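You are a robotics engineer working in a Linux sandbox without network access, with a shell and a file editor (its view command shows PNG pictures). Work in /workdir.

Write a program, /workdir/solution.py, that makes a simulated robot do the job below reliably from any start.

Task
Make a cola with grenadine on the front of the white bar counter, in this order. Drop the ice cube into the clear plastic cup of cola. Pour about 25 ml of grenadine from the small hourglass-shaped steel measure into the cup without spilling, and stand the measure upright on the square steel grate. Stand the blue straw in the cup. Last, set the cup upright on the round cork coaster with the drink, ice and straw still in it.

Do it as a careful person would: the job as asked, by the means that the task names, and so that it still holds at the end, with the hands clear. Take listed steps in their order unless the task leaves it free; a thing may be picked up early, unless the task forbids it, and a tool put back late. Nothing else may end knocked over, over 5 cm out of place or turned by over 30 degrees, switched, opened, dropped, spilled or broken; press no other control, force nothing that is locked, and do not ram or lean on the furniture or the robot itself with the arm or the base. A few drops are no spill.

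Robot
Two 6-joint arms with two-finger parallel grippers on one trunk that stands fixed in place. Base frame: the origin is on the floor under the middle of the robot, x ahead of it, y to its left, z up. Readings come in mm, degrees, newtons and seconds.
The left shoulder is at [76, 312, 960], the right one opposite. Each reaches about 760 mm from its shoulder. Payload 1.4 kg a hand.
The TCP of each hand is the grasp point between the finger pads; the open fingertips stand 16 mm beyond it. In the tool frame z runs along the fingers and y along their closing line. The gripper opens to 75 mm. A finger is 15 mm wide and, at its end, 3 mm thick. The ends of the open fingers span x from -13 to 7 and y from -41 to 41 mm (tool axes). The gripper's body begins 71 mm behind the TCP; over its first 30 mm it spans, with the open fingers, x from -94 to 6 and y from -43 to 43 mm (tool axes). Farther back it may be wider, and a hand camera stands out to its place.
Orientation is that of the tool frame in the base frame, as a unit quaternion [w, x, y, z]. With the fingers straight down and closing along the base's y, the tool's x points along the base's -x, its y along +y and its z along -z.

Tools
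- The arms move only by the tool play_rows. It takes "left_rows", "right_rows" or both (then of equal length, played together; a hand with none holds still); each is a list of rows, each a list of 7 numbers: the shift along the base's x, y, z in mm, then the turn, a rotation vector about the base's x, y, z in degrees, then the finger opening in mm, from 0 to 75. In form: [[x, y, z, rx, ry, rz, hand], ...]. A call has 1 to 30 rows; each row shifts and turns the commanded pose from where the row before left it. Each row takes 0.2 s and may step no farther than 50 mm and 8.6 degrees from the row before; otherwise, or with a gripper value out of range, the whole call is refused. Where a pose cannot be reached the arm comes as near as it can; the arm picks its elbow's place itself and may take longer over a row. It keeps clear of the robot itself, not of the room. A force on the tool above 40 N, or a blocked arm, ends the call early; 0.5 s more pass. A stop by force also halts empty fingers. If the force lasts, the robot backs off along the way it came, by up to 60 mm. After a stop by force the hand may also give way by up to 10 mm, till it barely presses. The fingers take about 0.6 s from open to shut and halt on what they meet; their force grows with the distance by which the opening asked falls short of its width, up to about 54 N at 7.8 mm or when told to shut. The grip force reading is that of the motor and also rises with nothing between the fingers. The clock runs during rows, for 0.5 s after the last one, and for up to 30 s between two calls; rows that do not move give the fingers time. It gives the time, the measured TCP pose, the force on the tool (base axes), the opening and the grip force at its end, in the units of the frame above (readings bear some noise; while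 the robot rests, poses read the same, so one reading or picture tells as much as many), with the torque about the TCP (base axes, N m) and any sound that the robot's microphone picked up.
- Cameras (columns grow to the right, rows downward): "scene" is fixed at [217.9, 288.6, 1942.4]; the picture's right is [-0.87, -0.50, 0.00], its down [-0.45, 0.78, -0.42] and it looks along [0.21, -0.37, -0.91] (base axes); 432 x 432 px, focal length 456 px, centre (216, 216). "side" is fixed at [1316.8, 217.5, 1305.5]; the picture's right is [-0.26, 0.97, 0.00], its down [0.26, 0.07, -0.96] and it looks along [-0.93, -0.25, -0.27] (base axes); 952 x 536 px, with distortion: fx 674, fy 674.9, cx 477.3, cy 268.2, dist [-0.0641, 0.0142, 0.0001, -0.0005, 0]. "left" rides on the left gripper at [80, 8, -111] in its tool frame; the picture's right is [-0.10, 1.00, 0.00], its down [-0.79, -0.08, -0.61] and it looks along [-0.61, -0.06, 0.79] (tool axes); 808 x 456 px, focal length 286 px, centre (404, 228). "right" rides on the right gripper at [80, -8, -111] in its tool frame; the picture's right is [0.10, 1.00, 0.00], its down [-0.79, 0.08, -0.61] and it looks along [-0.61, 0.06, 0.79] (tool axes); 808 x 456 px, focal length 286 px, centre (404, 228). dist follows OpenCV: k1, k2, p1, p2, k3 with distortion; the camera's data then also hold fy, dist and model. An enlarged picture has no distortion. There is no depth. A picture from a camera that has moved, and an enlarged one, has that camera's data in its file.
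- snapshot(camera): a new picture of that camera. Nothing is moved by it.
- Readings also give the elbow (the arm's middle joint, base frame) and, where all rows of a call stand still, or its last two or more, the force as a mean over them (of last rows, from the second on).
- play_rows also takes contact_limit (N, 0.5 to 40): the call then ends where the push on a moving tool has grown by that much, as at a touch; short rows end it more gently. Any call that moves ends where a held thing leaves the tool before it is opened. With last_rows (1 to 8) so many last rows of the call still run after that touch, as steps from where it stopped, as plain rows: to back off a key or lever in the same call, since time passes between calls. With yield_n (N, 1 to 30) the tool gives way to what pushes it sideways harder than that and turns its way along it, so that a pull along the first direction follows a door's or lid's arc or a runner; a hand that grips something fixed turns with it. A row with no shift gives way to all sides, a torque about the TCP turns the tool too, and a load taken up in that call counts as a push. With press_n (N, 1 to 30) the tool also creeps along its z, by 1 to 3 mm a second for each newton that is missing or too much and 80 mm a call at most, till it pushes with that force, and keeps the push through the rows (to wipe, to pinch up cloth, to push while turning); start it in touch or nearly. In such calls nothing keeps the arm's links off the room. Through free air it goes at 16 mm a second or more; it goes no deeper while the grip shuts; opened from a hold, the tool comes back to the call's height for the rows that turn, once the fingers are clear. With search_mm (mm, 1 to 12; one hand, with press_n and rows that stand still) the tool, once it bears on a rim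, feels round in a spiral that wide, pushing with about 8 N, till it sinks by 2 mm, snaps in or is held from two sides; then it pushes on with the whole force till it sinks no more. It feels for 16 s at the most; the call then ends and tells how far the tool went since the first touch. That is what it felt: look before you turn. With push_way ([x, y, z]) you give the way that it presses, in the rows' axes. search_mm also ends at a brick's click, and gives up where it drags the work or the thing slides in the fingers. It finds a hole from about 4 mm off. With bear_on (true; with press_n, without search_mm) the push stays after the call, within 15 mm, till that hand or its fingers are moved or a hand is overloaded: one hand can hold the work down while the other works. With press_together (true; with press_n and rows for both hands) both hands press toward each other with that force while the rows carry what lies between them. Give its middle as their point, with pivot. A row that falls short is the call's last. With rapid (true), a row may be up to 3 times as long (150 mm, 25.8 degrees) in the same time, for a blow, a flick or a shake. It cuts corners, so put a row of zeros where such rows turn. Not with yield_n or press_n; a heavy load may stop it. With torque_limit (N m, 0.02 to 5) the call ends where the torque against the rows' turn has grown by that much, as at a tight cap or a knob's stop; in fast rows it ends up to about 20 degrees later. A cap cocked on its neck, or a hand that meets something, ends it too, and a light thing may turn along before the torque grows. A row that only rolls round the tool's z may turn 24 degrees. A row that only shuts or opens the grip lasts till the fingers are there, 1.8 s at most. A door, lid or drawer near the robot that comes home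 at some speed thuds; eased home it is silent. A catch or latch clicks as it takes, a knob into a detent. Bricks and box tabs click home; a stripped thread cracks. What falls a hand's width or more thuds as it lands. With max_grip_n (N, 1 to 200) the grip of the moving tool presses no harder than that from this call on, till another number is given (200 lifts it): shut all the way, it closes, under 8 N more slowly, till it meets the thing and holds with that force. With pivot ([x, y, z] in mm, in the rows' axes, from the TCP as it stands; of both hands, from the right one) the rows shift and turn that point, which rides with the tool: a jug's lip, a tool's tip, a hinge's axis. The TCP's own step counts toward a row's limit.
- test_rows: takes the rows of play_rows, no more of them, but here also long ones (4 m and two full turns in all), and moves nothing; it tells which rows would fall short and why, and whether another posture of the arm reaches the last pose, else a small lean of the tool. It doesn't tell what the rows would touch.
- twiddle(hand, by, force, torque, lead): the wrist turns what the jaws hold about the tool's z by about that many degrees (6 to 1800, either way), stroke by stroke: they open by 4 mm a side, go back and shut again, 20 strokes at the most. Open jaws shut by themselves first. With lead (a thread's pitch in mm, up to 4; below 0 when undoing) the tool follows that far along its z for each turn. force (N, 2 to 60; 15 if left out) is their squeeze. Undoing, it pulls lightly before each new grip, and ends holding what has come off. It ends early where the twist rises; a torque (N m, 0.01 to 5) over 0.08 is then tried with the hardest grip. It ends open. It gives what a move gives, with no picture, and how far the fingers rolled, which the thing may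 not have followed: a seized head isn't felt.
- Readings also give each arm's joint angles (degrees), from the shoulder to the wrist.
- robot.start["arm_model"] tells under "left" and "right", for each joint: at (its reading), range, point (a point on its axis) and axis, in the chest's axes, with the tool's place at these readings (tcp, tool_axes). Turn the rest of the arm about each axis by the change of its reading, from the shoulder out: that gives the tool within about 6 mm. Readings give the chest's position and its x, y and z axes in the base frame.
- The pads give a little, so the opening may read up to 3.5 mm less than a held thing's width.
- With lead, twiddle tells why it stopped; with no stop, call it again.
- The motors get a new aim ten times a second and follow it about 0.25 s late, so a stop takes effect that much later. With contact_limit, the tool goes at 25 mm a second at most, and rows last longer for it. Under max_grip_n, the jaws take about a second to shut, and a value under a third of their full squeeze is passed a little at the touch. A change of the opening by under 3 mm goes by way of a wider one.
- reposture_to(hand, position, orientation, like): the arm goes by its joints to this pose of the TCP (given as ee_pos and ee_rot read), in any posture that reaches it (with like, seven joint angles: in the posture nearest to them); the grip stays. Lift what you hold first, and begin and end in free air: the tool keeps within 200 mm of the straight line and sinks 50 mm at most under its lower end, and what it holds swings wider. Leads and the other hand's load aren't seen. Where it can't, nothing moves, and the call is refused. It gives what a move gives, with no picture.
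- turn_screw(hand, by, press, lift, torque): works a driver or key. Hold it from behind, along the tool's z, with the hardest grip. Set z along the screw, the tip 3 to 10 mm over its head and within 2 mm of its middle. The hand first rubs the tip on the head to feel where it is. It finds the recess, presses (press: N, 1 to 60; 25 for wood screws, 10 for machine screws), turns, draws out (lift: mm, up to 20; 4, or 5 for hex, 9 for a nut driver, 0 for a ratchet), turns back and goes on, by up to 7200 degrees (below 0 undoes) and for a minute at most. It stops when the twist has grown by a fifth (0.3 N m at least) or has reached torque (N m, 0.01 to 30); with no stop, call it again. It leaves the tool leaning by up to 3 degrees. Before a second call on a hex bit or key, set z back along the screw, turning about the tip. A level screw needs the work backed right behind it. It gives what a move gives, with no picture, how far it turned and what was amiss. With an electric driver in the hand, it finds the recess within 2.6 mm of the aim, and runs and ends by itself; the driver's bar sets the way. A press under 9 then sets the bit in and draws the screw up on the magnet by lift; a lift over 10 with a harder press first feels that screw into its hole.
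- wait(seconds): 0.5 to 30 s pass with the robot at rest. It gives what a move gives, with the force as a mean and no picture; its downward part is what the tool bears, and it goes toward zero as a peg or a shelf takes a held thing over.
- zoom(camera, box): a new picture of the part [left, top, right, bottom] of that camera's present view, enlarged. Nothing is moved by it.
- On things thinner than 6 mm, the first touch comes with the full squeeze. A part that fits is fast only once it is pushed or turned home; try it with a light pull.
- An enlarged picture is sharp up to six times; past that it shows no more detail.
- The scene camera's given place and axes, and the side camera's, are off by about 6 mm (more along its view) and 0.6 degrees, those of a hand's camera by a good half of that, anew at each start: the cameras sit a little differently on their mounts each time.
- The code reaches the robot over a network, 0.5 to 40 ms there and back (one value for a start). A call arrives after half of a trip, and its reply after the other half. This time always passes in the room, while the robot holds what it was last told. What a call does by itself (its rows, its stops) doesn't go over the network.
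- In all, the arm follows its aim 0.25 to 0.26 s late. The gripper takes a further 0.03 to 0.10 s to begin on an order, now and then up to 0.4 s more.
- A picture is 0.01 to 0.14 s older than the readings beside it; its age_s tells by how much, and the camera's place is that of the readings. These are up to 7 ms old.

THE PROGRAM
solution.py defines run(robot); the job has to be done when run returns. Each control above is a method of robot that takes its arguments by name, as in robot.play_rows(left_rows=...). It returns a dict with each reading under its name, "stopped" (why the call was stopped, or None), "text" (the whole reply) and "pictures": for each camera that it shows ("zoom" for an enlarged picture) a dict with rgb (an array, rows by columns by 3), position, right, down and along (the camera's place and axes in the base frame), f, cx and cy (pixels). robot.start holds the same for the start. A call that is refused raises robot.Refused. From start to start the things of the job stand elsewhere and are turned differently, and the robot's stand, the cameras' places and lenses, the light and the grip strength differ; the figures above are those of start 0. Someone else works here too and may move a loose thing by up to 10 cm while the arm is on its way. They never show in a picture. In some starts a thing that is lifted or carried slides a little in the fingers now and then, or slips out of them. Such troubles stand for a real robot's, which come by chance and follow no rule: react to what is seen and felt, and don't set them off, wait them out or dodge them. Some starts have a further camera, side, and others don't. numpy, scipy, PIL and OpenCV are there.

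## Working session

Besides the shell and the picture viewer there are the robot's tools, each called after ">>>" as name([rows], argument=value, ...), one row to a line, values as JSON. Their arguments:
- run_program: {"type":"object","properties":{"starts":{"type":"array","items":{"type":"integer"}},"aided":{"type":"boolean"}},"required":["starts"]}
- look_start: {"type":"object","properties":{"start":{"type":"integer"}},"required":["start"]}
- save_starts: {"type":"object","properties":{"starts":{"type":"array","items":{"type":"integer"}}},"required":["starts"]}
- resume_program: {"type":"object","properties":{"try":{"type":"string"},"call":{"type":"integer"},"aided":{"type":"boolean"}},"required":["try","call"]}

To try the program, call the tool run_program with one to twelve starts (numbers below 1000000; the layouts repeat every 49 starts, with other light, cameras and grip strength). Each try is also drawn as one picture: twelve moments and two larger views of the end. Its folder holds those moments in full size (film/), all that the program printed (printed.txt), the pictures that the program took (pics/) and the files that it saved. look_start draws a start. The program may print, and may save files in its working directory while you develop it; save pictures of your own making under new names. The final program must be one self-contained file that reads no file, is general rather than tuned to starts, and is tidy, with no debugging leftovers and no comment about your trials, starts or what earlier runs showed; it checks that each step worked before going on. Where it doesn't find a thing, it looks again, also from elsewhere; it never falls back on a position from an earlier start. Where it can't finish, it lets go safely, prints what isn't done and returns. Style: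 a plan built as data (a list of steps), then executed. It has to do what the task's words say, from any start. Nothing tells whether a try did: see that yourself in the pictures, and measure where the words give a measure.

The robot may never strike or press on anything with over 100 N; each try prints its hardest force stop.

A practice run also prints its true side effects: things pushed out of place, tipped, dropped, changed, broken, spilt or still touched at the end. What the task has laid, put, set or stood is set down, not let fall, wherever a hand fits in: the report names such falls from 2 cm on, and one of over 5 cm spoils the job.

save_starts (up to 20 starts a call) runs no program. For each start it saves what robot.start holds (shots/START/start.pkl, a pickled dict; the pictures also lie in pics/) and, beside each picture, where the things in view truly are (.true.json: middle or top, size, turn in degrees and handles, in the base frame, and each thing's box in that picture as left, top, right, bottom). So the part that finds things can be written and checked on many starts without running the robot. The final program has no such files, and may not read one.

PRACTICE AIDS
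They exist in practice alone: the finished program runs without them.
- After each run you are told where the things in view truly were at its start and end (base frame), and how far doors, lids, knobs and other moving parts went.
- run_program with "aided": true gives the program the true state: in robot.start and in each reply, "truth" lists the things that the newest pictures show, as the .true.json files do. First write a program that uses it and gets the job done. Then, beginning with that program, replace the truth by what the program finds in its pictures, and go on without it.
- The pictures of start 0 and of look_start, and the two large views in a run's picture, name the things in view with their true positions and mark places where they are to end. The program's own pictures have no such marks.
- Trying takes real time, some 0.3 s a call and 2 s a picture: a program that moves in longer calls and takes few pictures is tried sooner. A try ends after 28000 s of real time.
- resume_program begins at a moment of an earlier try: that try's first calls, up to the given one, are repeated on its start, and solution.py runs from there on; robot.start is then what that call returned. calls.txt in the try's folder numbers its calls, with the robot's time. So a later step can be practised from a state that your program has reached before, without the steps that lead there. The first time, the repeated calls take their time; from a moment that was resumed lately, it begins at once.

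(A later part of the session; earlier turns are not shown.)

View /workdir/dev/a.png

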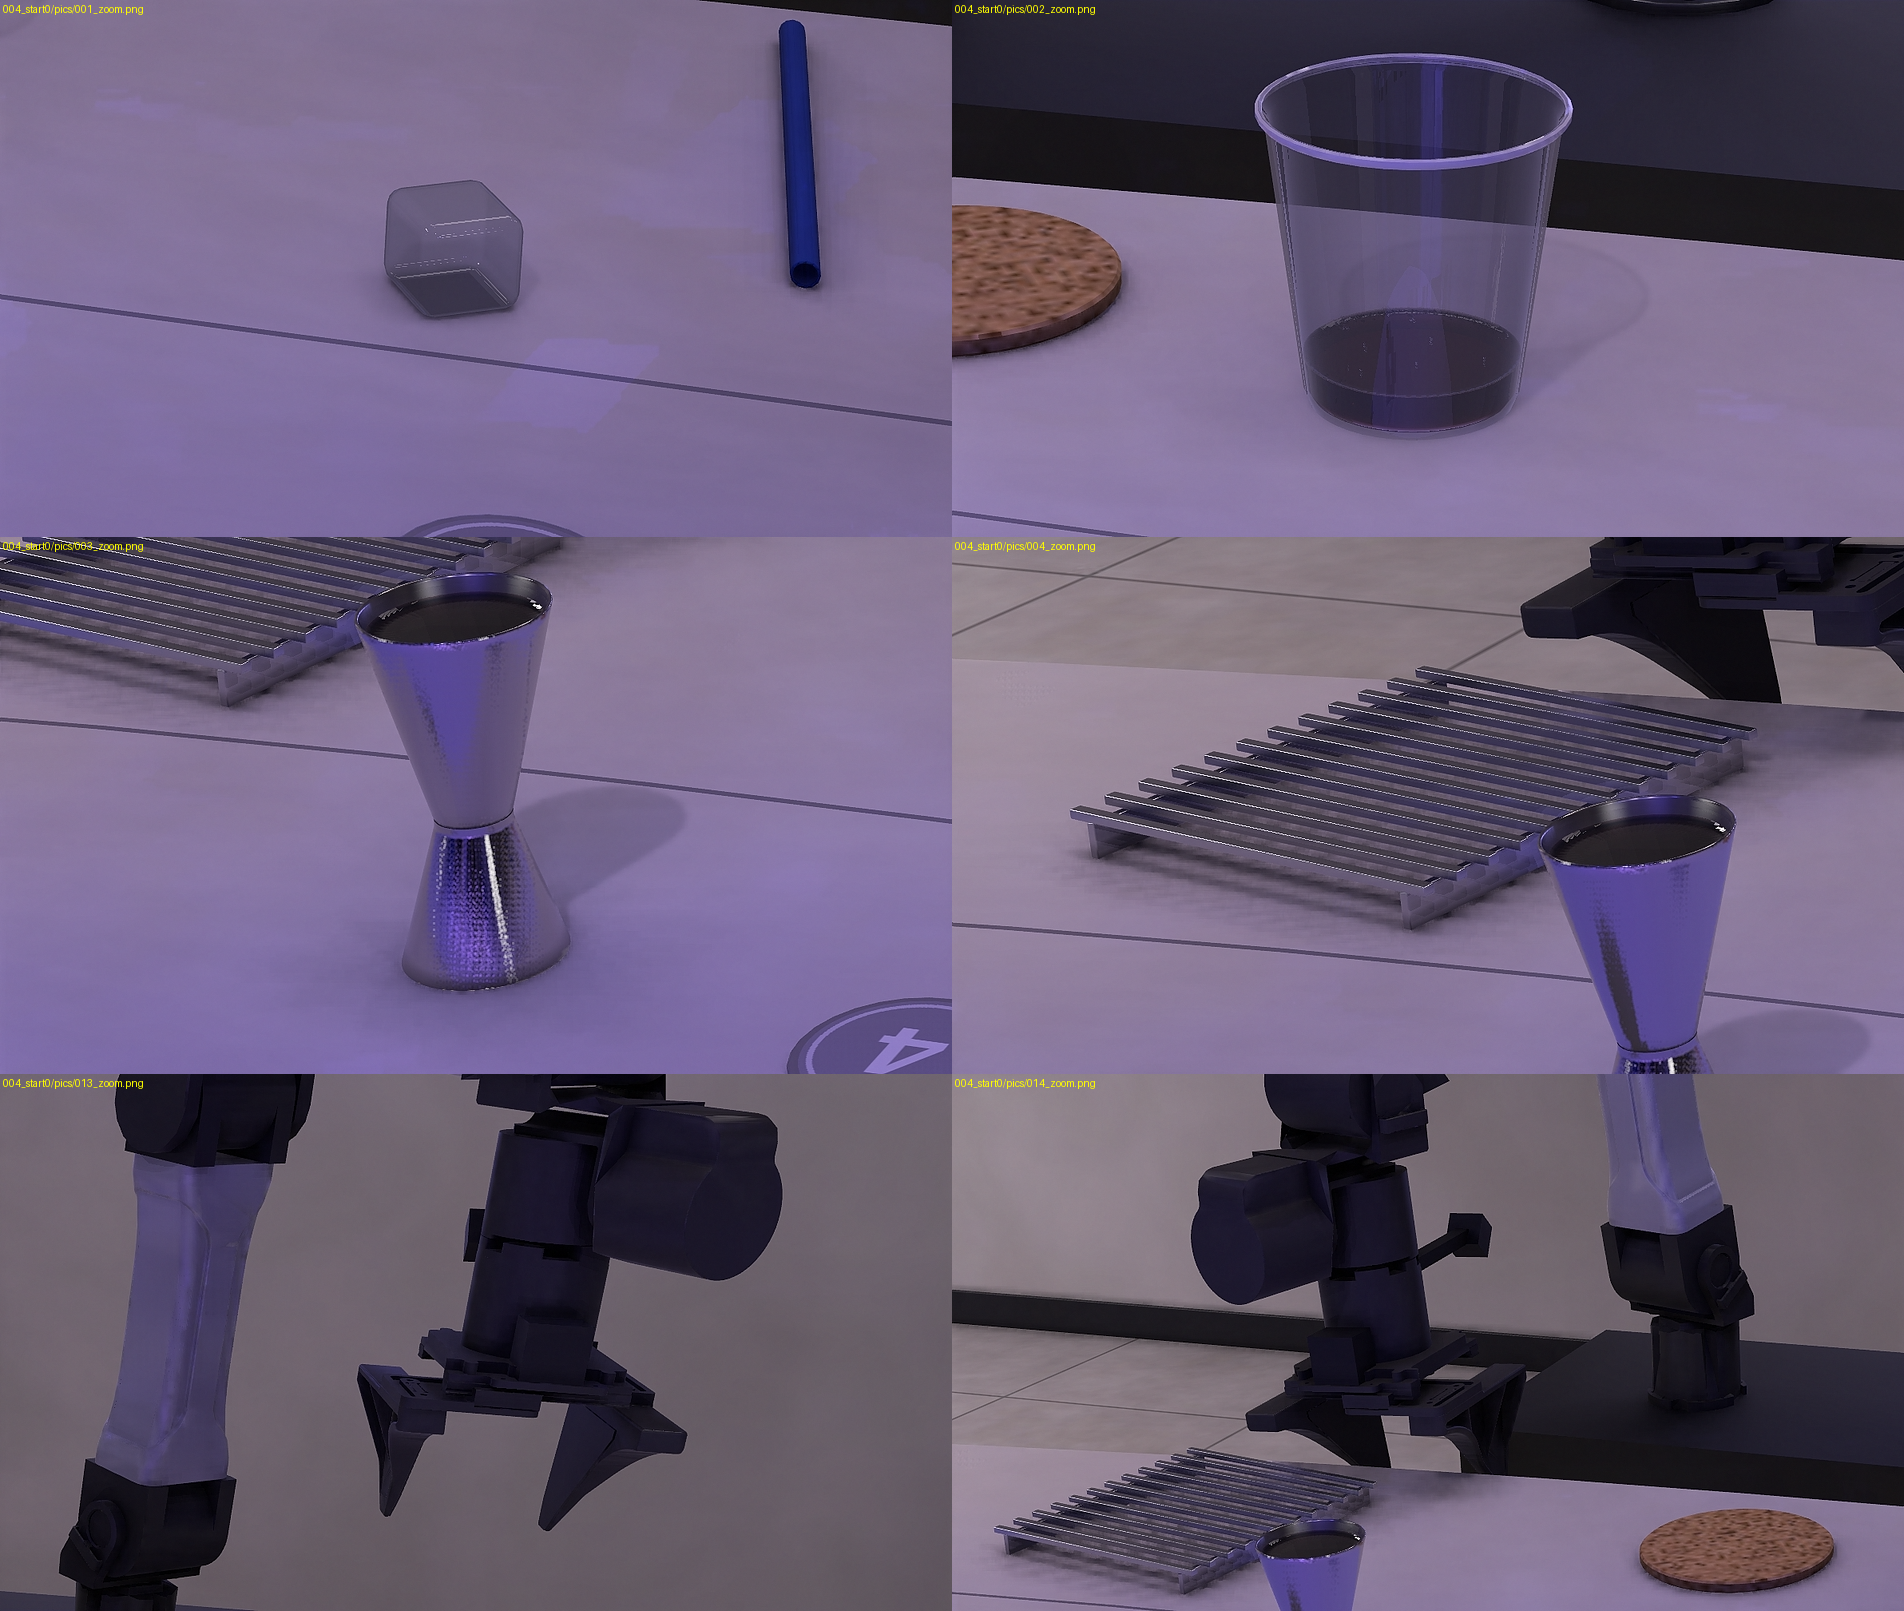

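View /workdir/dev/b.png

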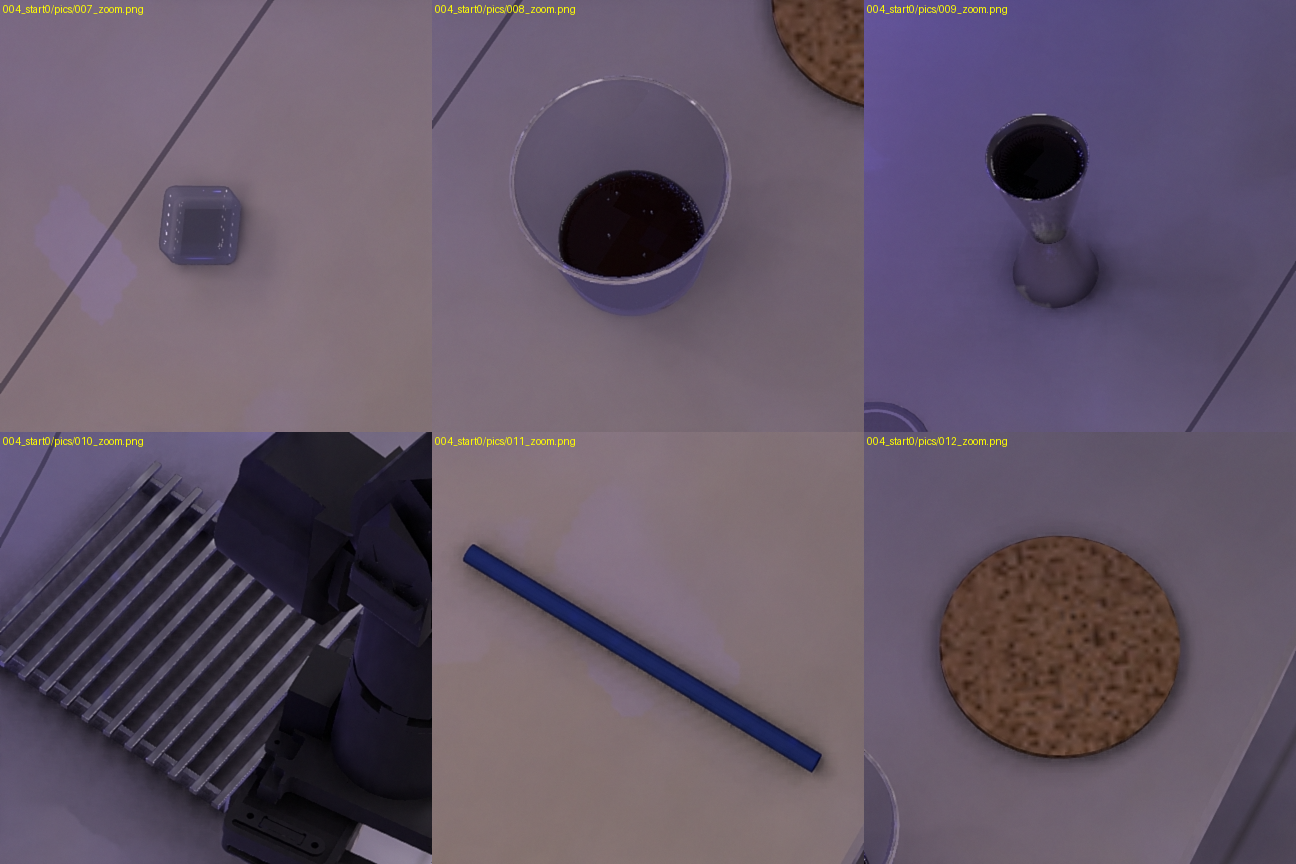

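```bash
cd /workdir; tail -n 75 runs/004_start0/printed.txt | cut -c1-900 | head -50; python3 - <<'E'
import pickle,numpy as np
for s in (0,1,8,37):
    d=pickle.load(open(f'shots/{s}/start.pkl','rb'))
    for h in ('left','right'):
        m=d['arm_model'][h]; print(s,h,m['at'],m['axis'][0],m['point'][0])
        p=d['pictures'][h]; 
        from scipy.spatial.transform import Rotation as R
        q=d[h+'_ee_rot']; Rt=R.from_quat(q,scalar_first=True).as_matrix()
        print('   cam',np.round(Rt.T@(p['position']-d[h+'_ee_pos']),1),np.round(Rt.T@p['right'],3),np.round(Rt.T@p['along'],3),p['f'],p['cx'],p['cy'],p.keys())
E
```

```text
dict_keys(['stopped', 'text', 'time', 'left_ee_pos', 'left_ee_rot', 'left_contact_force', 'left_moment', 'left_gripper_width', 'left_grip_force', 'left_joint angles', 'left_elbow', 'right_ee_pos', 'right_ee_rot', 'right_contact_force', 'right_moment', 'right_gripper_width', 'right_grip_force', 'right_joint angles', 'right_elbow', 'chest position', 'chest axes', 'truth', 'pictures', 'arm_model'])
[{'name': 'ice cube', 'centre': [529.0, 188.0, 912.0], 'size': [26.0, 26.0, 24.0], 'yaw': 29.0, 'tilt': 0, 'foot_top_z': [900.0, 924.0]}, {'name': 'clear plastic cup', 'centre': [457.0, 13.0, 941.0], 'size': [82.0, 80.0, 82.0], 'yaw': 21.0, 'tilt': 0, 'foot_top_z': [900.0, 982.0]}, {'name': 'spirit measure', 'centre': [645.0, -232.0, 944.0], 'size': [44.0, 42.0, 88.0], 'yaw': -151.0, 'tilt': 0, 'foot_top_z': [900.0, 988.0]}, {'name': 'drip tray grate', 'centre': [459.0, -427.0, 907.0], 'size': [136.0, 136.0, 14.0], 'yaw': -10.0, 'tilt': 0, 'foot_top_z': [900.0, 914.0]}, {'name': 'paper straw', 'centre': [430.0, 270.0, 904.0], 'size': [7.0, 7.0, 150.0], 'yaw': -90.0, 'tilt': 90, 'foot_top_z': [900.0, 907.0]}, {'name': 'cup lane', 'top': [457.0, 13.0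, 904.0], 'size': [39.0, 39.0], 'yaw': 21.0}, {'name': 'coaster', 'centre': [419.0, -133.0, 903.0], 'size': [100.0, 100.0, 6.0], 'yaw': -37.0,
['Refused', 'start']
ice cube 5.29 times; it has an f, cx and cy of its own {'position': array([1316.8,  217.5, 1305.5]), 'right': array([-0.2554,  0.9668,  0.    ]), 'down': array([ 0.2644,  0.0698, -0.9619]), 'along': array([-0.93  , -0.2456, -0.2734]), 'f': 3565.3, 'cx': -252.8, 'cy': -438.6, 'age_s': 0.043, 'rgb': (537, 952, 3)} dict_keys(['stopped', 'text', '5.29 times; it has an f, cx and cy of its own', 'truth', 'pictures'])
clear plastic cup 5.36 times; it has an f, cx and cy of its own {'position': array([1316.8,  217.5, 1305.5]), 'right': array([-0.2554,  0.9668,  0.    ]), 'down': array([ 0.2644,  0.0698, -0.9619]), 'along': array([-0.93  , -0.2456, -0.2734]), 'f': 3609.7, 'cx': 396.8, 'cy': -143.6, 'age_s': 0.04, 'rgb': (537, 952, 3)} dict_keys(['stopped', 'text', '5.36 times; it has an f, cx and cy of its own', 'truth', 'pictures'])
spirit measure 5.28 times; it has an f, cx and cy of its own {'position': array([1316.8,  217.5, 1305.5]), 'right': array([-0.2554,  0.9668,  0.    ]), 'down': array([ 0.2644,  0.0698, -0.9619]), 'along': array([-0.93  , -0.2456, -0.2734]), 'f': 3556.5, 'cx': 1611.9, 'cy': -326.8, 'age_s': 0.036, 'rgb': (537, 952, 3)} dict_keys(['stopped', 'text', '5.28 times; it has an f, cx and cy of its own', 'truth', 'pictures'])
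drip tray grate 5.29 times; it has an f, cx and cy of its own {'position': array([1316.8,  217.5, 1305.5]), 'right': array([-0.2554,  0.9668,  0.    ]), 'down': array([ 0.2644,  0.0698, -0.9619]), 'along': array([-0.93  , -0.2456, -0.2734]), 'f': 3565.3, 'cx': 1846.2, 'cy': -105.4, 'age_s': 0.033, 'rgb': (537, 952, 3)} dict_keys(['stopped', 'text', '5.29 times; it has an f, cx and cy of its own', 'truth', 'pictures'])
paper straw 5.28 times; it has an f, cx and cy of its own {'position': array([1316.8,  217.5, 1305.5]), 'right': array([-0.2554,  0.9668,  0.    ]), 'down': array([ 0.2644,  0.0698, -0.9619]), 'along': array([-0.93  , -0.2456, -0.2734]), 'f': 3556.5, 'cx': -604.0, 'cy': -332.6, 'age_s': 0.03, 'rgb': (537, 952, 3)} dict_keys(['stopped', 'text', '5.28 times; it has an f, cx and cy of its own', 'truth', 'pictures'])
coaster 5.35 times; it has an f, cx and cy of its own {'position': array([1316.8,  217.5, 1305.5]), 'right': array([-0.2554,  0.9668,  0.    ]), 'down': array([ 0.2644,  0.0698, -0.9619]), 'along': array([-0.93  , -0.2456, -0.2734]), 'f': 3603.7, 'cx': 863.7, 'cy': -170.1, 'age_s': 0.026, 'rgb': (537, 952, 3)} dict_keys(['stopped', 'text', '5.35 times; it has an f, cx and cy of its own', 'truth', 'pictures'])
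ice cube 6.00 times; it has an f, cx and cy of its own {'position': array([ 217.9,  288.6, 1942.4]), 'right': array([-0.8655, -0.5008,  0.    ]), 'down': array([-0.4534,  0.7836, -0.4247]), 'along': array([ 0.2127, -0.3676, -0.9053]), 'f': 2732.8, 'cx': 798.0, 'cy': -354.0, 'age_s': 0.027, 'rgb': (432, 432, 3)} dict_keys(['stopped', 'text', '6.00 times; it has an f, cx and cy of its own', 'truth', 'pictures'])
clear plastic cup 6.00 times; it has an f, cx and cy of its own {'position': array([ 217.9,  288.6, 1942.4]), 'right': array([-0.8655, -0.5008,  0.    ]), 'down': array([-0.4534,  0.7836, -0.4247]), 'along': array([ 0.2127, -0.3676, -0.9053]), 'f': 2732.8, 'cx': 396.0, 'cy': -42.0, 'age_s': 0.024, 'rgb': (432, 432, 3)} dict_keys(['stopped', 'text', '6.00 times; it has an f, cx and cy of its own', 'truth', 'pictures'])
spirit measure 6.00 times; it has an f, cx and cy of its own {'position': array([ 217.9,  288.6, 1942.4]), 'right': array([-0.8655, -0.5008,  0.    ]), 'down': array([-0.4534,  0.7836, -0.4247]), 'along': array([ 0.2127, -0.3676, -0.9053]), 'f': 2732.8, 'cx': 468.0, 'cy': 630.0, 'age_s': 0.034, 'rgb': (432, 432, 3)} dict_keys(['stopped', 'text', '6.00 times; it has an f, cx and cy of its own', 'truth', 'pictures'])
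drip tray grate 6.00 times; it has an f, cx and cy of its own {'position': array([ 217.9,  288.6, 1942.4]), 'right': array([-0.8655, -0.5008,  0.    ]), 'down': array([-0.4534,  0.7836, -0.4247]), 'along': array([ 0.2127, -0.3676, -0.9053]), 'f': 2732.8, 'cx': -108.0, 'cy': 720.0, 'age_s': 0.03, 'rgb': (432, 432, 3)} dict_keys(['stopped', 'text', '6.00 times; it has an f, cx and cy of its own', 'truth', 'pictures'])
paper straw 6.00 times; it has an f, cx and cy of its own {'position': array([ 217.9,  288.6, 1942.4]), 'right': array([-0.8655, -0.5008,  0.    ]), 'down': array([-0.4534,  0.7836, -0.4247]), 'along': array([ 0.2127, -0.3676, -0.9053]), 'f': 2732.8, 'cx': 702.0, 'cy': -690.0, 'age_s': 0.04, 'rgb': (432, 432, 3)} dict_keys(['stopped', 'text', '6.00 times; it has an f, cx and cy of its own', 'truth', 'pictures'])
coaster 6.00 times; it has an f, cx and cy of its own {'position': array([ 217.9,  288.6, 1942.4]), 'right': array([-0.8655, -0.5008,  0.    ]), 'down': array([-0.4534,  0.7836, -0.4247]), 'along': array([ 0.2127, -0.3676, -0.9053]), 'f': 2732.8, 'cx': 132.0, 'cy': 174.0, 'age_s': 0.037, 'rgb': (432, 432, 3)} dict_keys(['stopped', 'text', '6.00 times; it has an f, cx and cy of its own', 'truth', 'pictures'])
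taken dict_keys(['stopped', 'text', 'taken', 'truth', 'pictures'])
time: 1.1
left_ee_pos: [238.3, 461.1, 1034.4]
left_ee_rot: [0.004, 0.0, 1.0, -0.001]
left_contact_force: [-0.8, -1.1, -1.9]
left_moment: [0.01, -0.01, 0.02]
left_gripper_width: 75.1
left_grip_force: 0.0
left_joint angles: [-36.1, 1.4, 0.0, 90.7, 87.6, 89.7, -36.1]
left_elbow: [82.3, 315.1, 1223.7]
left hand out of reach, approached as far as the arm can: row 1 (row 1: joint 4 at its end (1 is at the shoulder); short by 8.0 mm and 0.0 degrees)
right_ee_pos: [294.4, -376.4, 884.6]
right_ee_rot: [0.004, -0.007, 1.0, 0.001]
right_contact_force: [-0.5, -0.2, 0.6]
right_moment: [0.01, 0.0, 0.0]
right_gripper_width: 75.0
right_grip_force: 0.0
right_joint angles: [-15.3, 7.3, 0.0, 119.0, 53.3, 89.8, -16.1]
right_elbow: [111.7, -315.3, 1221.6]
left joints allow a turn about the tool's z of: [60.0, -150.0]
chest position: [0.0, -0.1, 960.1]
chest axes: [[1.0, 0.0, 0.0], [0.0, 1.0, 0.0], [0.0, 0.0, 1.0]] dict_keys(['stopped', 'text', 'time', 'left_ee_pos', 'left_ee_rot', 'left_contact_force', 'left_moment', 'left_gripper_width', 'left_grip_force', 'left_joint angles', 'left_elbow', 'left hand out of reach, approached as far as the arm can', 'right_ee_pos', 'right_ee_rot', 'right_contact_force', 'right_moment', 'right_gripper_width', 'right_grip_force', 'right_joint angles', 'right_elbow', "left joints allow a turn about the tool's z of", 'chest position', 'chest axes', 'truth', 'pictures']) dict_keys([]) [{'name': 'ice cube', 'centre': [529.0, 188.0, 912.0], 'size': [26.0, 26.0, 24.0], 'yaw': 29.0, 'tilt': 0, 'foot_top_z': [900.0, 924.0]}, {'name': 'clear plastic cup', 'centre': [457.0, 13.0, 941.0], 'size': [82.0, 80.0, 82.0], 'yaw': 21.0, 'tilt': 0, 'foot_top_z': [900.0, 982.0]}, {'name': 'spirit measure', 'centre':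 [645.0
time: 2.6
left_ee_pos: [238.4, 461.1, 1034.4]
left_ee_rot: [0.004, 0.0, 1.0, -0.001]
left_contact_force: [-0.9, -0.2, -0.8]
left_mean force: [-0.98, -0.39, -1.16]
left_moment: [0.02, 0.0, -0.02]
left_gripper_width: 75.1
left_grip_force: 0.1
left_joint angles: [-36.1, 1.4, 0.0, 90.7, 87.6, 89.7, -36.1]
left_elbow: [82.3, 315.1, 1223.7]
right_ee_pos: [294.4, -376.4, 884.6]
right_ee_rot: [0.004, -0.007, 1.0, 0.001]
right_contact_force: [1.0, -0.4, -0.2]
0 left [-36.17, 1.36, 0.0, 90.75, 87.51, 89.67, -36.1] [0.0, 0.0, -1.0] [60.0, 300.0, -40.9]
   cam [  80.6    8.1 -111.2] [-0.099  0.995  0.001] [-0.609 -0.061  0.791] 286.4 404.0 228.0 dict_keys(['position', 'right', 'down', 'along', 'f', 'cx', 'cy', 'age_s', 'rgb'])
0 right [-15.38, 7.29, 0.0, 118.99, 53.26, 89.79, -16.09] [0.0, 0.0, 1.0] [60.0, -300.0, -40.9]
   cam [  80.5   -7.5 -112. ] [0.097 0.995 0.   ] [-0.609  0.059  0.791] 286.4 404.0 228.0 dict_keys(['position', 'right', 'down', 'along', 'f', 'cx', 'cy', 'age_s', 'rgb'])
1 left [0.28, 7.89, 0.0, 118.28, 53.83, 90.48, -0.29] [0.0, 0.0, -1.0] [60.0, 300.0, -40.9]
   cam [  80.7    7.8 -111.4] [-0.098  0.995  0.001] [-0.61  -0.061  0.79 ] 286.4 404.0 228.0 dict_keys(['position', 'right', 'down', 'along', 'f', 'cx', 'cy', 'age_s', 'rgb'])
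1 right [0.33, 26.78, 0.0, 93.27, 59.86, 89.58, -0.29] [0.0, 0.0, 1.0] [60.0, -300.0, -40.9]
   cam [  80.5   -8.2 -111.7] [0.098 0.995 0.   ] [-0.609  0.06   0.791] 286.4 404.0 228.0 dict_keys(['position', 'right', 'down', 'along', 'f', 'cx', 'cy', 'age_s', 'rgb'])
8 left [-15.42, 7.23, 0.0, 119.02, 53.64, 89.95, -16.04] [0.0, 0.0, -1.0] [60.0, 300.0, -40.9]
   cam [  80.4    8.  -111.1] [-0.098  0.995 -0.   ] [-0.609 -0.06   0.791] 286.4 404.0 228.0 dict_keys(['position', 'right', 'down', 'along', 'f', 'cx', 'cy', 'age_s', 'rgb'])
8 right [-15.5, 7.29, 0.0, 119.05, 53.14, 90.36, -15.96] [0.0, 0.0, 1.0] [60.0, -300.0, -40.9]
   cam [  80.5   -7.8 -111.6] [ 0.097  0.995 -0.001] [-0.608  0.06   0.792] 286.4 404.0 228.0 dict_keys(['position', 'right', 'down', 'along', 'f', 'cx', 'cy', 'age_s', 'rgb'])
37 left [0.33, 4.86, 0.0, 87.42, 87.32, 90.46, -0.24] [0.0, 0.0, -1.0] [60.0, 300.0, -40.9]
   cam [  80.4    8.1 -111.2] [-0.097  0.995 -0.   ] [-0.607 -0.059  0.792] 286.4 404.0 228.0 dict_keys(['position', 'right', 'down', 'along', 'f', 'cx', 'cy', 'age_s', 'rgb'])
37 right [-36.2, 1.38, 0.0, 90.77, 87.59, 90.58, -35.97] [0.0, 0.0, 1.0] [60.0, -300.0, -40.9]
   cam [  80.4   -7.7 -111.6] [0.098 0.995 0.001] [-0.608  0.059  0.792] 286.4 404.0 228.0 dict_keys(['position', 'right', 'down', 'along', 'f', 'cx', 'cy', 'age_s', 'rgb'])
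```

```bash
cd /workdir; cat > dev/kin.py <<'E'
import numpy as np
from scipy.spatial.transform import Rotation as Rot
def rv(v): return Rot.from_rotvec(np.radians(v)).as_matrix()
def rvec(R): return np.degrees(Rot.from_matrix(R).as_rotvec())
def Rz(a): return rv([0,0,a])
def Ry(a): return rv([0,a,0])
def Rx(a): return rv([a,0,0])
def T(R,p):
    M=np.eye(4); M[:3,:3]=R; M[:3,3]=p; return M
def tool(az,pitch,roll=0):
    "tool z at azimuth az, pitch below horizontal; pitch<90 camera below"
    return Rz(az)@Ry(90+pitch)@Rz(roll)
L1,L2,OFF,L5,L6,LX,SH=264.0,252.24,13.76,73.9,167.0,44.0,20.0
LO=np.array([-148,-88,2,-88,2,-118.]);HI=np.array([173,118,175,88,178,118.])
def fk(q,side,frames=False):
    s=1 if side=='right' else -1
    M=T(Rz(s*q[0]),[60,-300*s,960]); F=[M]
    M=M@T(Ry(q[1]),[SH,0,0]);F.append(M)
    M=M@T(Ry(q[2]),[0,0,L1]);F.append(M)
    M=M@T(Ry(q[3]),[-L2*np.sin(np.radians(OFF)),0,L2*np.cos(np.radians(OFF))]);F.append(M)
    M=M@T(Rx(s*(q[4]-90)),[0,0,L5]);F.append(M)
    M=M@T(Rz(s*q[5]),[0,0,0]);F.append(M)
    M=M@T(np.eye(3),[LX,0,L6]);F.append(M)
    return F if frames else M
def ik(M,side):
    s=1 if side=='right' else -1
    R=M[:3,:3]; W=M[:3,3]-R@[LX,0,L6]-[60,-300*s,960]
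    a=np.degrees(np.arctan2(W[1],W[0])); Ra=Rz(-a); W=Ra@W; R=Ra@R
    z=R[:,2]; b=np.degrees(np.arcsin(np.clip(-z[1],-1,1))); ph=np.degrees(np.arctan2(z[0],z[2]))%360
    Q=(Ry(ph)@Rx(b)).T@R; c=np.degrees(np.arctan2(Q[1,0],Q[0,0]))
    r=W[0]-SH-L5*np.sin(np.radians(ph)); h=W[2]-L5*np.cos(np.radians(ph))
    ce=(r*r+h*h-L1*L1-L2*L2)/(2*L1*L2)
    if abs(ce)>1: return None
    e=np.arccos(ce); q2=np.degrees(np.arctan2(r,h)-np.arctan2(L2*np.sin(e),L1+L2*np.cos(e))); q3=np.degrees(e)+OFF
    return np.array([s*a,q2,q3,ph-q2-q3,90+s*b,s*c])
def margin(q): return -99 if q is None else min((q-LO).min(),(HI-q).min(),q[2]-OFF-15)
def jq(r,side): return np.delete(np.array(r[side+'_joint angles']),2)
def pose(r,side): return T(Rot.from_quat(r[side+'_ee_rot'],scalar_first=True).as_matrix(),r[side+'_ee_pos'])
E
cat > dev/t1.py <<'E'
import pickle; from kin import *
for s in (0,1,8,37,41):
    d=pickle.load(open(f'../shots/{s}/start.pkl','rb'))
    for h in ('left','right'):
        m=d['arm_model'][h]; q=np.delete(m['at'],2); M=fk(q,h)
        print(np.round(M[:3,3]-m['tcp']-np.array(d['chest position']),2), np.round(rvec(M[:3,:3]@np.array(m['tool_axes'])),2), np.round(ik(M,h)-q,3))
E
cd dev; python3 t1.py
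```

```text
[-0.01  0.12 -0.72] [-0.    0.    0.01] [-0.  0.  0.  0.  0. -0.]
[-0.02  0.14 -0.72] [ 0. -0.  0.] [ 0. -0.  0. -0.  0.  0.]
[ 0.04  0.12 -0.55] [ 0.   -0.01 -0.  ] [-0.  0.  0. -0.  0. -0.]
[-0.07  0.14 -0.63] [0.   0.01 0.01] [ 0.  0.  0. -0.  0.  0.]
[ 0.06 -0.12 -0.48] [-0.01  0.   -0.  ] [-0. -0.  0. -0.  0. -0.]
[ 0.12 -0.09 -0.48] [0. 0. 0.] [ 0. -0.  0.  0.  0.  0.]
[-0.05  0.   -0.74] [-0.  0.  0.] [-0.  0. -0.  0.  0. -0.]
[-0.06 -0.03 -0.7 ] [ 0. -0. -0.] [-0.  0.  0. -0.  0.  0.]
[ 0.03 -0.02 -0.59] [-0.01  0.    0.  ] [ 0.  0.  0. -0.  0.  0.]
[ 0.13 -0.06 -0.54] [ 0.   -0.01 -0.  ] [ 0.  0.  0. -0.  0.  0.]
```

```bash
cd /workdir; sed -i 's/73.9,167.0,44.0/73.9,166.4,44.0/' dev/kin.py; cat > dev/harness.py <<'E'
import pickle, time
class H:
    def __init__(s,robot):
        s.r=robot; s.last=robot.start; s.log=[]
        s.cmd={h:pose(robot.start,h) for h in ('left','right')}; s.w={h:75. if robot.start[h+'_gripper_width']>70 else 0. for h in ('left','right')}
        s.truth={t['name']:t for t in robot.start.get('truth',[])}
    def note(s,r,tag=None):
        if 'time' in r: s.last=r
        for t in r.get('truth',[]) or []: s.truth[t['name']]=t
        return r
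    def rows(s,h,path,w=None):
        out=[];c=s.cmd[h]
        for M in path:
            out.append([*map(float,M[:3,3]-c[:3,3]),*map(float,rvec(M[:3,:3]@c[:3,:3].T)),float(s.w[h] if w is None else w)]); c=M
        return out
    def play(s,h,path,w=None,**k):
        if w is not None: s.w[h]=w
        for i in range(0,len(path),30):
            p=path[i:i+30]
            r=s.note(s.r.play_rows(**{h+'_rows':s.rows(h,p)},**k)); s.cmd[h]=p[-1]
            odd=[f'{a}: {b}' for a,b in r.items() if a not in s.r.start and 'allow' not in a and 'mean' not in a]
            if r['stopped'] or odd: print('  !',r['stopped'],odd)
            if r['stopped']: s.cmd[h]=pose(r,h); break
        return r
    def line(s,h,M,step=25,ang=6,**k):
        c=s.cmd[h]; d=M[:3,3]-c[:3,3]; v=rvec(M[:3,:3]@c[:3,:3].T)
        n=max(1,int(np.ceil(max(np.linalg.norm(d)/step,np.linalg.norm(v)/ang))))
        return s.play(h,[T(rv(v*i/n)@c[:3,:3],c[:3,3]+d*i/n) for i in range(1,n+1)],**k)
    def joint(s,h,q,step=35,ang=7,**k):
        if np.ndim(q)==2: q=ik(q,h)
        q0=ik(s.cmd[h],h); n=1
        while True:
            P=[fk(q0+(q-q0)*i/n,h) for i in range(n+1)]
            if all(np.linalg.norm(a[:3,3]-b[:3,3])<=step and np.linalg.norm(rvec(a[:3,:3]@b[:3,:3].T))<=ang for a,b in zip(P,P[1:])): break
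            n+=1
        return s.play(h,P[1:],**k)
    def grip(s,h,w,**k): return s.play(h,[s.cmd[h]],w=w,**k)
    def err(s,h):
        M=pose(s.last,h);c=s.cmd[h]
        return f"t={s.last['time']} dp={np.round(M[:3,3]-c[:3,3],1)} dr={np.round(rvec(M[:3,:3]@c[:3,:3].T),1)} dq={np.round(jq(s.last,h)-ik(c,h),1) if ik(c,h) is not None else None} F={s.last[h+'_contact_force']} w={s.last[h+'_gripper_width']} gf={s.last[h+'_grip_force']}"
    def snap(s,cam,tag=''):
        r=s.note(s.r.snapshot(camera=cam)); p=r['pictures'][cam]; s.log.append(dict(tag=tag,cam=cam,pic=p,read={k:v for k,v in s.last.items() if k!='pictures'},truth=r.get('truth'),cmd=dict(s.cmd))); return p
    def zoom(s,cam,box,tag=''):
        r=s.note(s.r.zoom(camera=cam,box=[int(round(b)) for b in box])); p=r['pictures']['zoom']; s.log.append(dict(tag=tag,cam=cam+'-zoom',pic=p,read={k:v for k,v in s.last.items() if k!='pictures'},truth=r.get('truth'),cmd=dict(s.cmd))); return p
    def see(s,X,h=60,cam='side',tag=''):
        u=proj(s.r.start['pictures'][cam],X); return s.zoom(cam,[u[0]-h,u[1]-h,u[0]+h,u[1]+h],tag)
    def save(s): pickle.dump(dict(log=s.log,start=s.r.start),open('log.pkl','wb'))
    def unfold(s,h):
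        M=s.cmd[h].copy()
        if M[2,3]<1000:
            M[2,3]=1000; s.line(h,M)
def proj(p, X):
    d=np.array(X,float)-p['position']
    return np.array([p['cx']+p['f']*(d@p['right'])/(d@p['along']), p['cy']+p['f']*(d@p['down'])/(d@p['along'])]).T
E
cat > dev/e1.py <<'E'
def run(robot):
    s=H(robot)
    for h in ('left','right'):
        s.unfold(h); print(h,s.err(h))
        s.play(h,[s.cmd[h]]*2); print(h,'again',s.err(h))
    s.joint('right',np.array([-50,0,90,60,90,0.]));print(s.err('right'))
    h='left'
    side=robot.start['pictures']['side']
    for az,w in ((-90+8,75),(8,75),(8,0)):
        M=T(tool(az,90),[480,250,990]); print(ik(M,h))
        s.joint(h,M,w=w); print(s.err(h)); s.play(h,[M]*3); print(s.err(h))
        s.see(M[:3,3]+[0,0,70],100); s.snap(h)
    s.grip(h,75)
    M=T(tool(-90,0),[520,50,1150]); print(ik(M,h)); 
    M=T(tool(-75,0),[450,-50,1200]); print(ik(M,h)); s.joint(h,M);print(s.err(h))
    s.see(M[:3,3]+[0,60,-20],100); s.see(M[:3,3]+[0,60,0],80,'scene');s.snap(h)
    s.save()
E
cat dev/kin.py dev/harness.py dev/e1.py > solution.py
```

```text
(no output)
```

>>> run_program(starts=[0], aided=true)

```text
start 0: the program crashed; ended at 8 s after 8 calls; force stops 0; side effects: none; picture: runs/005_start0/film.png
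truly, at the start (base frame, mm): ice cube middle [529.0, 188.0, 912.0], turned 29.0 degrees; clear plastic cup middle [457.0, 13.0, 941.0], turned 21.0 degrees; spirit measure middle [645.0, -232.0, 944.0], turned -151.0 degrees; drip tray grate middle [459.0, -427.0, 907.0], turned -10.0 degrees; paper straw middle [430.0, 270.0, 904.0], turned -90.0 degrees; cup lane top [457.0, 13.0, 904.0], turned 21.0 degrees; coaster middle [419.0, -133.0, 903.0], turned -37.0 degrees
truly, at the end (base frame, mm): ice cube middle [529.0, 188.0, 912.0], turned 29.0 degrees; clear plastic cup middle [457.0, 13.0, 941.0], turned 21.0 degrees; spirit measure middle [645.0, -232.0, 944.0], turned -151.0 degrees; drip tray grate middle [459.0, -427.0, 907.0], turned -10.0 degrees; paper straw middle [430.0, 270.0, 904.0], turned -90.0 degrees; cup lane top [457.0, 13.0, 904.0], turned 21.0 degrees; coaster middle [419.0, -133.0, 903.0], turned -37.0 degrees
left t=0.0 dp=[0. 0. 0.] dr=[0. 0. 0.] dq=[-0.1  0.  -0.  -0.  -0.  -0.1] F=[-1.1, -0.4, 0.1] w=75.1 gf=0.1
left again t=1.0 dp=[0.1 0.  0. ] dr=[ 0.  -0.  -0.1] dq=[-0.1  0.  -0.  -0.  -0.  -0.1] F=[0.0, -0.5, -0.6] w=75.1 gf=0.1
right t=2.5 dp=[-0.8  1.2 -3.7] dr=[0.2 0.8 0. ] dq=[ 0.2  0.4  0.6 -0.2  0.   0.1] F=[-1.3, 0.7, -3.2] w=75.0 gf=0.1
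right again t=3.4 dp=[-0.8  0.9 -3.6] dr=[0.2 0.7 0. ] dq=[ 0.1  0.3  0.6 -0.2  0.   0.1] F=[-0.1, 0.0, -2.0] w=75.0 gf=0.1
t=5.9 dp=[-1.5  1.  -5.5] dr=[0.6 0.9 0.3] dq=[ 0.   0.4  0.5  0.2  0.1 -0.4] F=[1.5, -3.4, 1.7] w=75.0 gf=0.0
[ 12.38492132  41.40982028  45.69362394  92.89655579  90.
 -69.61507868]
  ! None ['left hand out of reach, approached as far as the arm can: row 3 (row 3: joint 4 at its end (1 is at the shoulder); short by 9.0 mm and 2.0 degrees)']
t=7.0 dp=[-178.2  196.3   41.9] dr=[-0.5 -0.8 64.3] dq=[-37.7 -32.1  36.8  -5.6  -0.4  26.6] F=[1.4, 0.9, 0.7] w=75.1 gf=0.0
t=8.1 dp=[-178.3  196.3   41.9] dr=[-0.5 -0.8 64.3] dq=[-37.7 -32.1  36.8  -5.6  -0.3  26.6] F=[-1.2, -0.5, -1.2] w=75.1 gf=0.1
None
Traceback (most recent call last):
  File "solution.py", line 103, in run
    s.joint(h,M,w=w); print(s.err(h)); s.play(h,[M]*3); print(s.err(h))
    ~~~~~~~^^^^^^^^^
  File "solution.py", line 71, in joint
    P=[fk(q0+(q-q0)*i/n,h) for i in range(n+1)]
              ~^~~
TypeError: unsupported operand type(s) for -: 'NoneType' and 'float'
```

```bash
cd /workdir/dev; cat > t2.py <<'E'
from kin import *
print('pitch range (radial) by radius from base axis and height')
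for z in (905,935,970,1000,1040,1080,1120,1200):
    o=f'z={z}: '
    for r in range(300,780,40):
        ok=[p for p in range(-60,170,2) if margin(ik(T(tool(0,p),[60+r,-300,z]),'right'))>1]
        o+=f'{r}:{min(ok)}..{max(ok)} ' if ok else f'{r}:- '
    print(o)
import json,glob
N=['ice cube','clear plastic cup','spirit measure','drip tray grate','paper straw','coaster']
L=[]
for s in range(49):
    th={}
    for f in glob.glob(f'../shots/{s}/pics/*.true.json'):
        for t in json.load(open(f))['things']: th[t['name']]=t
    L.append([th[n]['centre'][:2]+[th[n]['yaw']] for n in N])
    print(s,' '.join(f"{n.split()[-1][:4]} {np.hypot(th[n]['centre'][0]-60,th[n]['centre'][1]-300):.0f}/{np.hypot(th[n]['centre'][0]-60,th[n]['centre'][1]+300):.0f}" for n in N))
np.save('layouts.npy',L); L=np.array(L)
for i in range(6):
    print(N[i],[int(np.linalg.norm(L[:,i,:2]-L[:,j,:2],axis=1).min()) for j in range(6)])
E
python3 t2.py
```

```text
pitch range (radial) by radius from base axis and height
z=905: 300:20..112 340:8..106 380:6..100 420:4..94 460:2..86 500:-2..78 540:-6..68 580:-10..60 620:-14..50 660:-20..42 700:-32..30 740:-30..18 
z=935: 300:14..106 340:4..102 380:0..96 420:0..90 460:-2..84 500:-6..74 540:-8..66 580:-12..56 620:-16..48 660:-22..40 700:-32..28 740:-34..16 
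z=970: 300:6..100 340:-2..96 380:-4..90 420:-6..86 460:-8..80 500:-10..70 540:-12..62 580:-16..54 620:-20..44 660:-26..36 700:-36..26 740:-36..14 
z=1000: 300:0..94 340:-8..90 380:-10..86 420:-10..80 460:-12..74 500:-14..66 540:-16..58 580:-18..50 620:-22..42 660:-28..34 700:-38..24 740:-38..10 
z=1040: 300:-8..84 340:-16..82 380:-16..78 420:-16..74 460:-16..68 500:-18..60 540:-20..52 580:-24..46 620:-28..38 660:-32..28 700:-54..18 740:-40..6 
z=1080: 300:-18..76 340:-24..74 380:-22..72 420:-22..68 460:-22..62 500:-24..54 540:-26..48 580:-28..40 620:-32..32 660:-38..24 700:-54..14 740:-40..0 
z=1120: 300:-30..68 340:-30..66 380:-28..64 420:-28..60 460:-28..54 500:-28..48 540:-30..40 580:-32..34 620:-36..26 660:-42..18 700:-56..8 740:-40..-6 
z=1200: 300:-44..50 340:-40..50 380:-40..48 420:-38..44 460:-38..38 500:-38..32 540:-40..28 580:-44..20 620:-48..14 660:-56..6 700:-54..-6 740:- 
0 cube 482/677 cup 490/506 meas 791/589 grat 829/419 stra 371/680 coas 562/396
1 cube 605/799 cup 625/716 meas 714/632 grat 734/464 stra 475/818 coas 549/548
2 cube 547/683 cup 512/539 meas 731/612 grat 770/436 stra 371/722 coas 560/406
3 cube 464/825 cup 566/752 meas 594/601 grat 710/528 stra 407/854 coas 460/502
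4 cube 376/609 cup 478/594 meas 835/602 grat 802/388 stra 371/680 coas 645/477
5 cube 496/617 cup 543/512 meas 732/521 grat 782/413 stra 371/680 coas 603/381
6 cube 488/724 cup 450/567 meas 631/567 grat 773/494 stra 371/680 coas 589/423
7 cube 566/733 cup 620/598 meas 784/639 grat 745/434 stra 371/680 coas 584/445
8 cube 620/572 cup 664/528 meas 714/465 grat 900/594 stra 379/638 coas 621/343
9 cube 442/659 cup 579/616 meas 785/619 grat 814/537 stra 371/680 coas 629/434
10 cube 557/584 cup 520/470 meas 792/602 grat 884/458 stra 379/638 coas 716/439
11 cube 588/718 cup 689/622 meas 883/605 grat 834/387 stra 392/598 coas 619/330
12 cube 393/580 cup 477/547 meas 666/530 grat 877/520 stra 371/680 coas 608/405
13 cube 629/724 cup 618/549 meas 832/592 grat 843/462 stra 392/598 coas 590/379
14 cube 545/726 cup 567/636 meas 644/566 grat 865/581 stra 371/680 coas 541/448
15 cube 588/664 cup 531/515 meas 613/584 grat 860/483 stra 371/680 coas 685/546
16 cube 650/785 cup 560/680 meas 887/654 grat 848/493 stra 471/739 coas 646/522
17 cube 370/564 cup 572/624 meas 804/600 grat 863/486 stra 371/680 coas 597/463
18 cube 618/904 cup 414/751 meas 585/634 grat 731/624 stra 407/854 coas 463/558
19 cube 647/639 cup 524/538 meas 788/645 grat 825/578 stra 471/739 coas 657/535
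20 cube 341/656 cup 494/583 meas 749/644 grat 720/465 stra 377/765 coas 616/567
21 cube 529/733 cup 521/557 meas 656/534 grat 806/503 stra 371/680 coas 550/425
22 cube 463/670 cup 525/594 meas 773/617 grat 787/489 stra 371/680 coas 596/529
23 cube 374/634 cup 604/588 meas 666/474 grat 786/496 stra 371/680 coas 538/380
24 cube 724/774 cup 595/750 meas 665/655 grat 904/587 stra 520/809 coas 619/531
25 cube 614/635 cup 612/507 meas 724/517 grat 881/539 stra 392/598 coas 544/360
26 cube 508/593 cup 652/590 meas 786/621 grat 884/488 stra 371/680 coas 602/431
27 cube 534/758 cup 491/532 meas 679/558 grat 821/560 stra 371/680 coas 537/385
28 cube 665/644 cup 498/471 meas 768/554 grat 803/430 stra 392/598 coas 636/463
29 cube 606/621 cup 505/459 meas 681/629 grat 828/561 stra 371/680 coas 584/403
30 cube 493/706 cup 560/544 meas 742/695 grat 815/520 stra 471/739 coas 662/509
31 cube 360/614 cup 608/715 meas 742/598 grat 741/433 stra 377/765 coas 485/456
32 cube 431/513 cup 557/588 meas 801/598 grat 689/376 stra 371/680 coas 639/527
33 cube 701/850 cup 498/733 meas 606/670 grat 874/772 stra 534/888 coas 576/542
34 cube 655/908 cup 464/757 meas 672/867 grat 715/719 stra 542/989 coas 484/618
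35 cube 490/459 cup 576/439 meas 884/611 grat 878/478 stra 392/598 coas 710/431
36 cube 648/853 cup 534/570 meas 798/667 grat 912/634 stra 471/739 coas 665/443
37 cube 668/617 cup 616/470 meas 853/540 grat 878/430 stra 367/528 coas 569/306
38 cube 719/646 cup 622/543 meas 846/636 grat 825/463 stra 488/665 coas 680/450
39 cube 762/754 cup 573/581 meas 741/600 grat 1002/634 stra 526/735 coas 726/486
40 cube 477/639 cup 570/590 meas 708/647 grat 811/543 stra 371/680 coas 587/389
41 cube 554/853 cup 478/700 meas 690/742 grat 785/563 stra 534/888 coas 546/590
42 cube 419/632 cup 461/504 meas 667/533 grat 828/565 stra 371/680 coas 568/362
43 cube 593/732 cup 631/603 meas 737/592 grat 826/469 stra 371/680 coas 505/421
44 cube 495/505 cup 554/566 meas 767/596 grat 805/425 stra 371/680 coas 663/476
45 cube 623/672 cup 637/552 meas 755/395 grat 894/543 stra 392/598 coas 581/361
46 cube 705/748 cup 556/621 meas 774/688 grat 890/640 stra 520/809 coas 631/527
47 cube 460/595 cup 556/489 meas 768/401 grat 936/555 stra 392/598 coas 714/532
48 cube 620/674 cup 561/594 meas 816/656 grat 873/559 stra 520/809 coas 672/540
ice cube [0, 73, 81, 279, 51, 130]
clear plastic cup [73, 0, 90, 261, 149, 112]
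spirit measure [81, 90, 0, 129, 333, 113]
drip tray grate [279, 261, 129, 0, 548, 171]
paper straw [51, 149, 333, 548, 0, 311]
coaster [130, 112, 113, 171, 311, 0]
```

```bash
cd /workdir; cat > dev/e1.py <<'E'
def run(robot):
    s=H(robot)
    for h in ('left','right'):
        s.unfold(h)
    s.joint('right',np.array([-50,0,90,60,90,0.]));print(s.err('right'))
    h='left'
    for az,w in ((-90+8,75),(8,75),(8,0)):
        M=T(tool(az,90),[370,250,990]); print(ik(M,h))
        s.joint(h,M,w=w); print(s.err(h)); s.play(h,[M]*3); print(s.err(h))
        s.see(M[:3,3]+[0,0,70],90); s.snap(h)
    s.grip(h,75)
    M=T(tool(-45,0,-90),[520,-100,1200]); print(ik(M,h)); s.joint(h,M);print(s.err(h))
    s.see(M[:3,3]+[-60,60,0],100); s.see(M[:3,3]+[-60,60,0],80,'scene');s.snap(h)
    M=T(tool(-45,0,0),[520,-100,1200]); print(ik(M,h)); s.joint(h,M);print(s.err(h))
    s.see(M[:3,3]+[-60,60,0],100); s.see(M[:3,3]+[-60,60,0],80,'scene');s.snap(h)
    for pitch in (15,30):
        M=T(tool(10,pitch),[690,411,1030]); s.joint(h,M); print(s.err(h)); s.snap(h)
        M=M.copy(); M[2,3]=925
        s.line(h,M,step=5,contact_limit=8); print(s.err(h), s.last['left_ee_pos']); s.see(M[:3,3]+[-60,0,40],110); s.snap(h)
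        M=M.copy(); M[2,3]=1030; s.line(h,M)
    s.save()
E
cat dev/kin.py dev/harness.py dev/e1.py > solution.py
```

```text
(no output)
```

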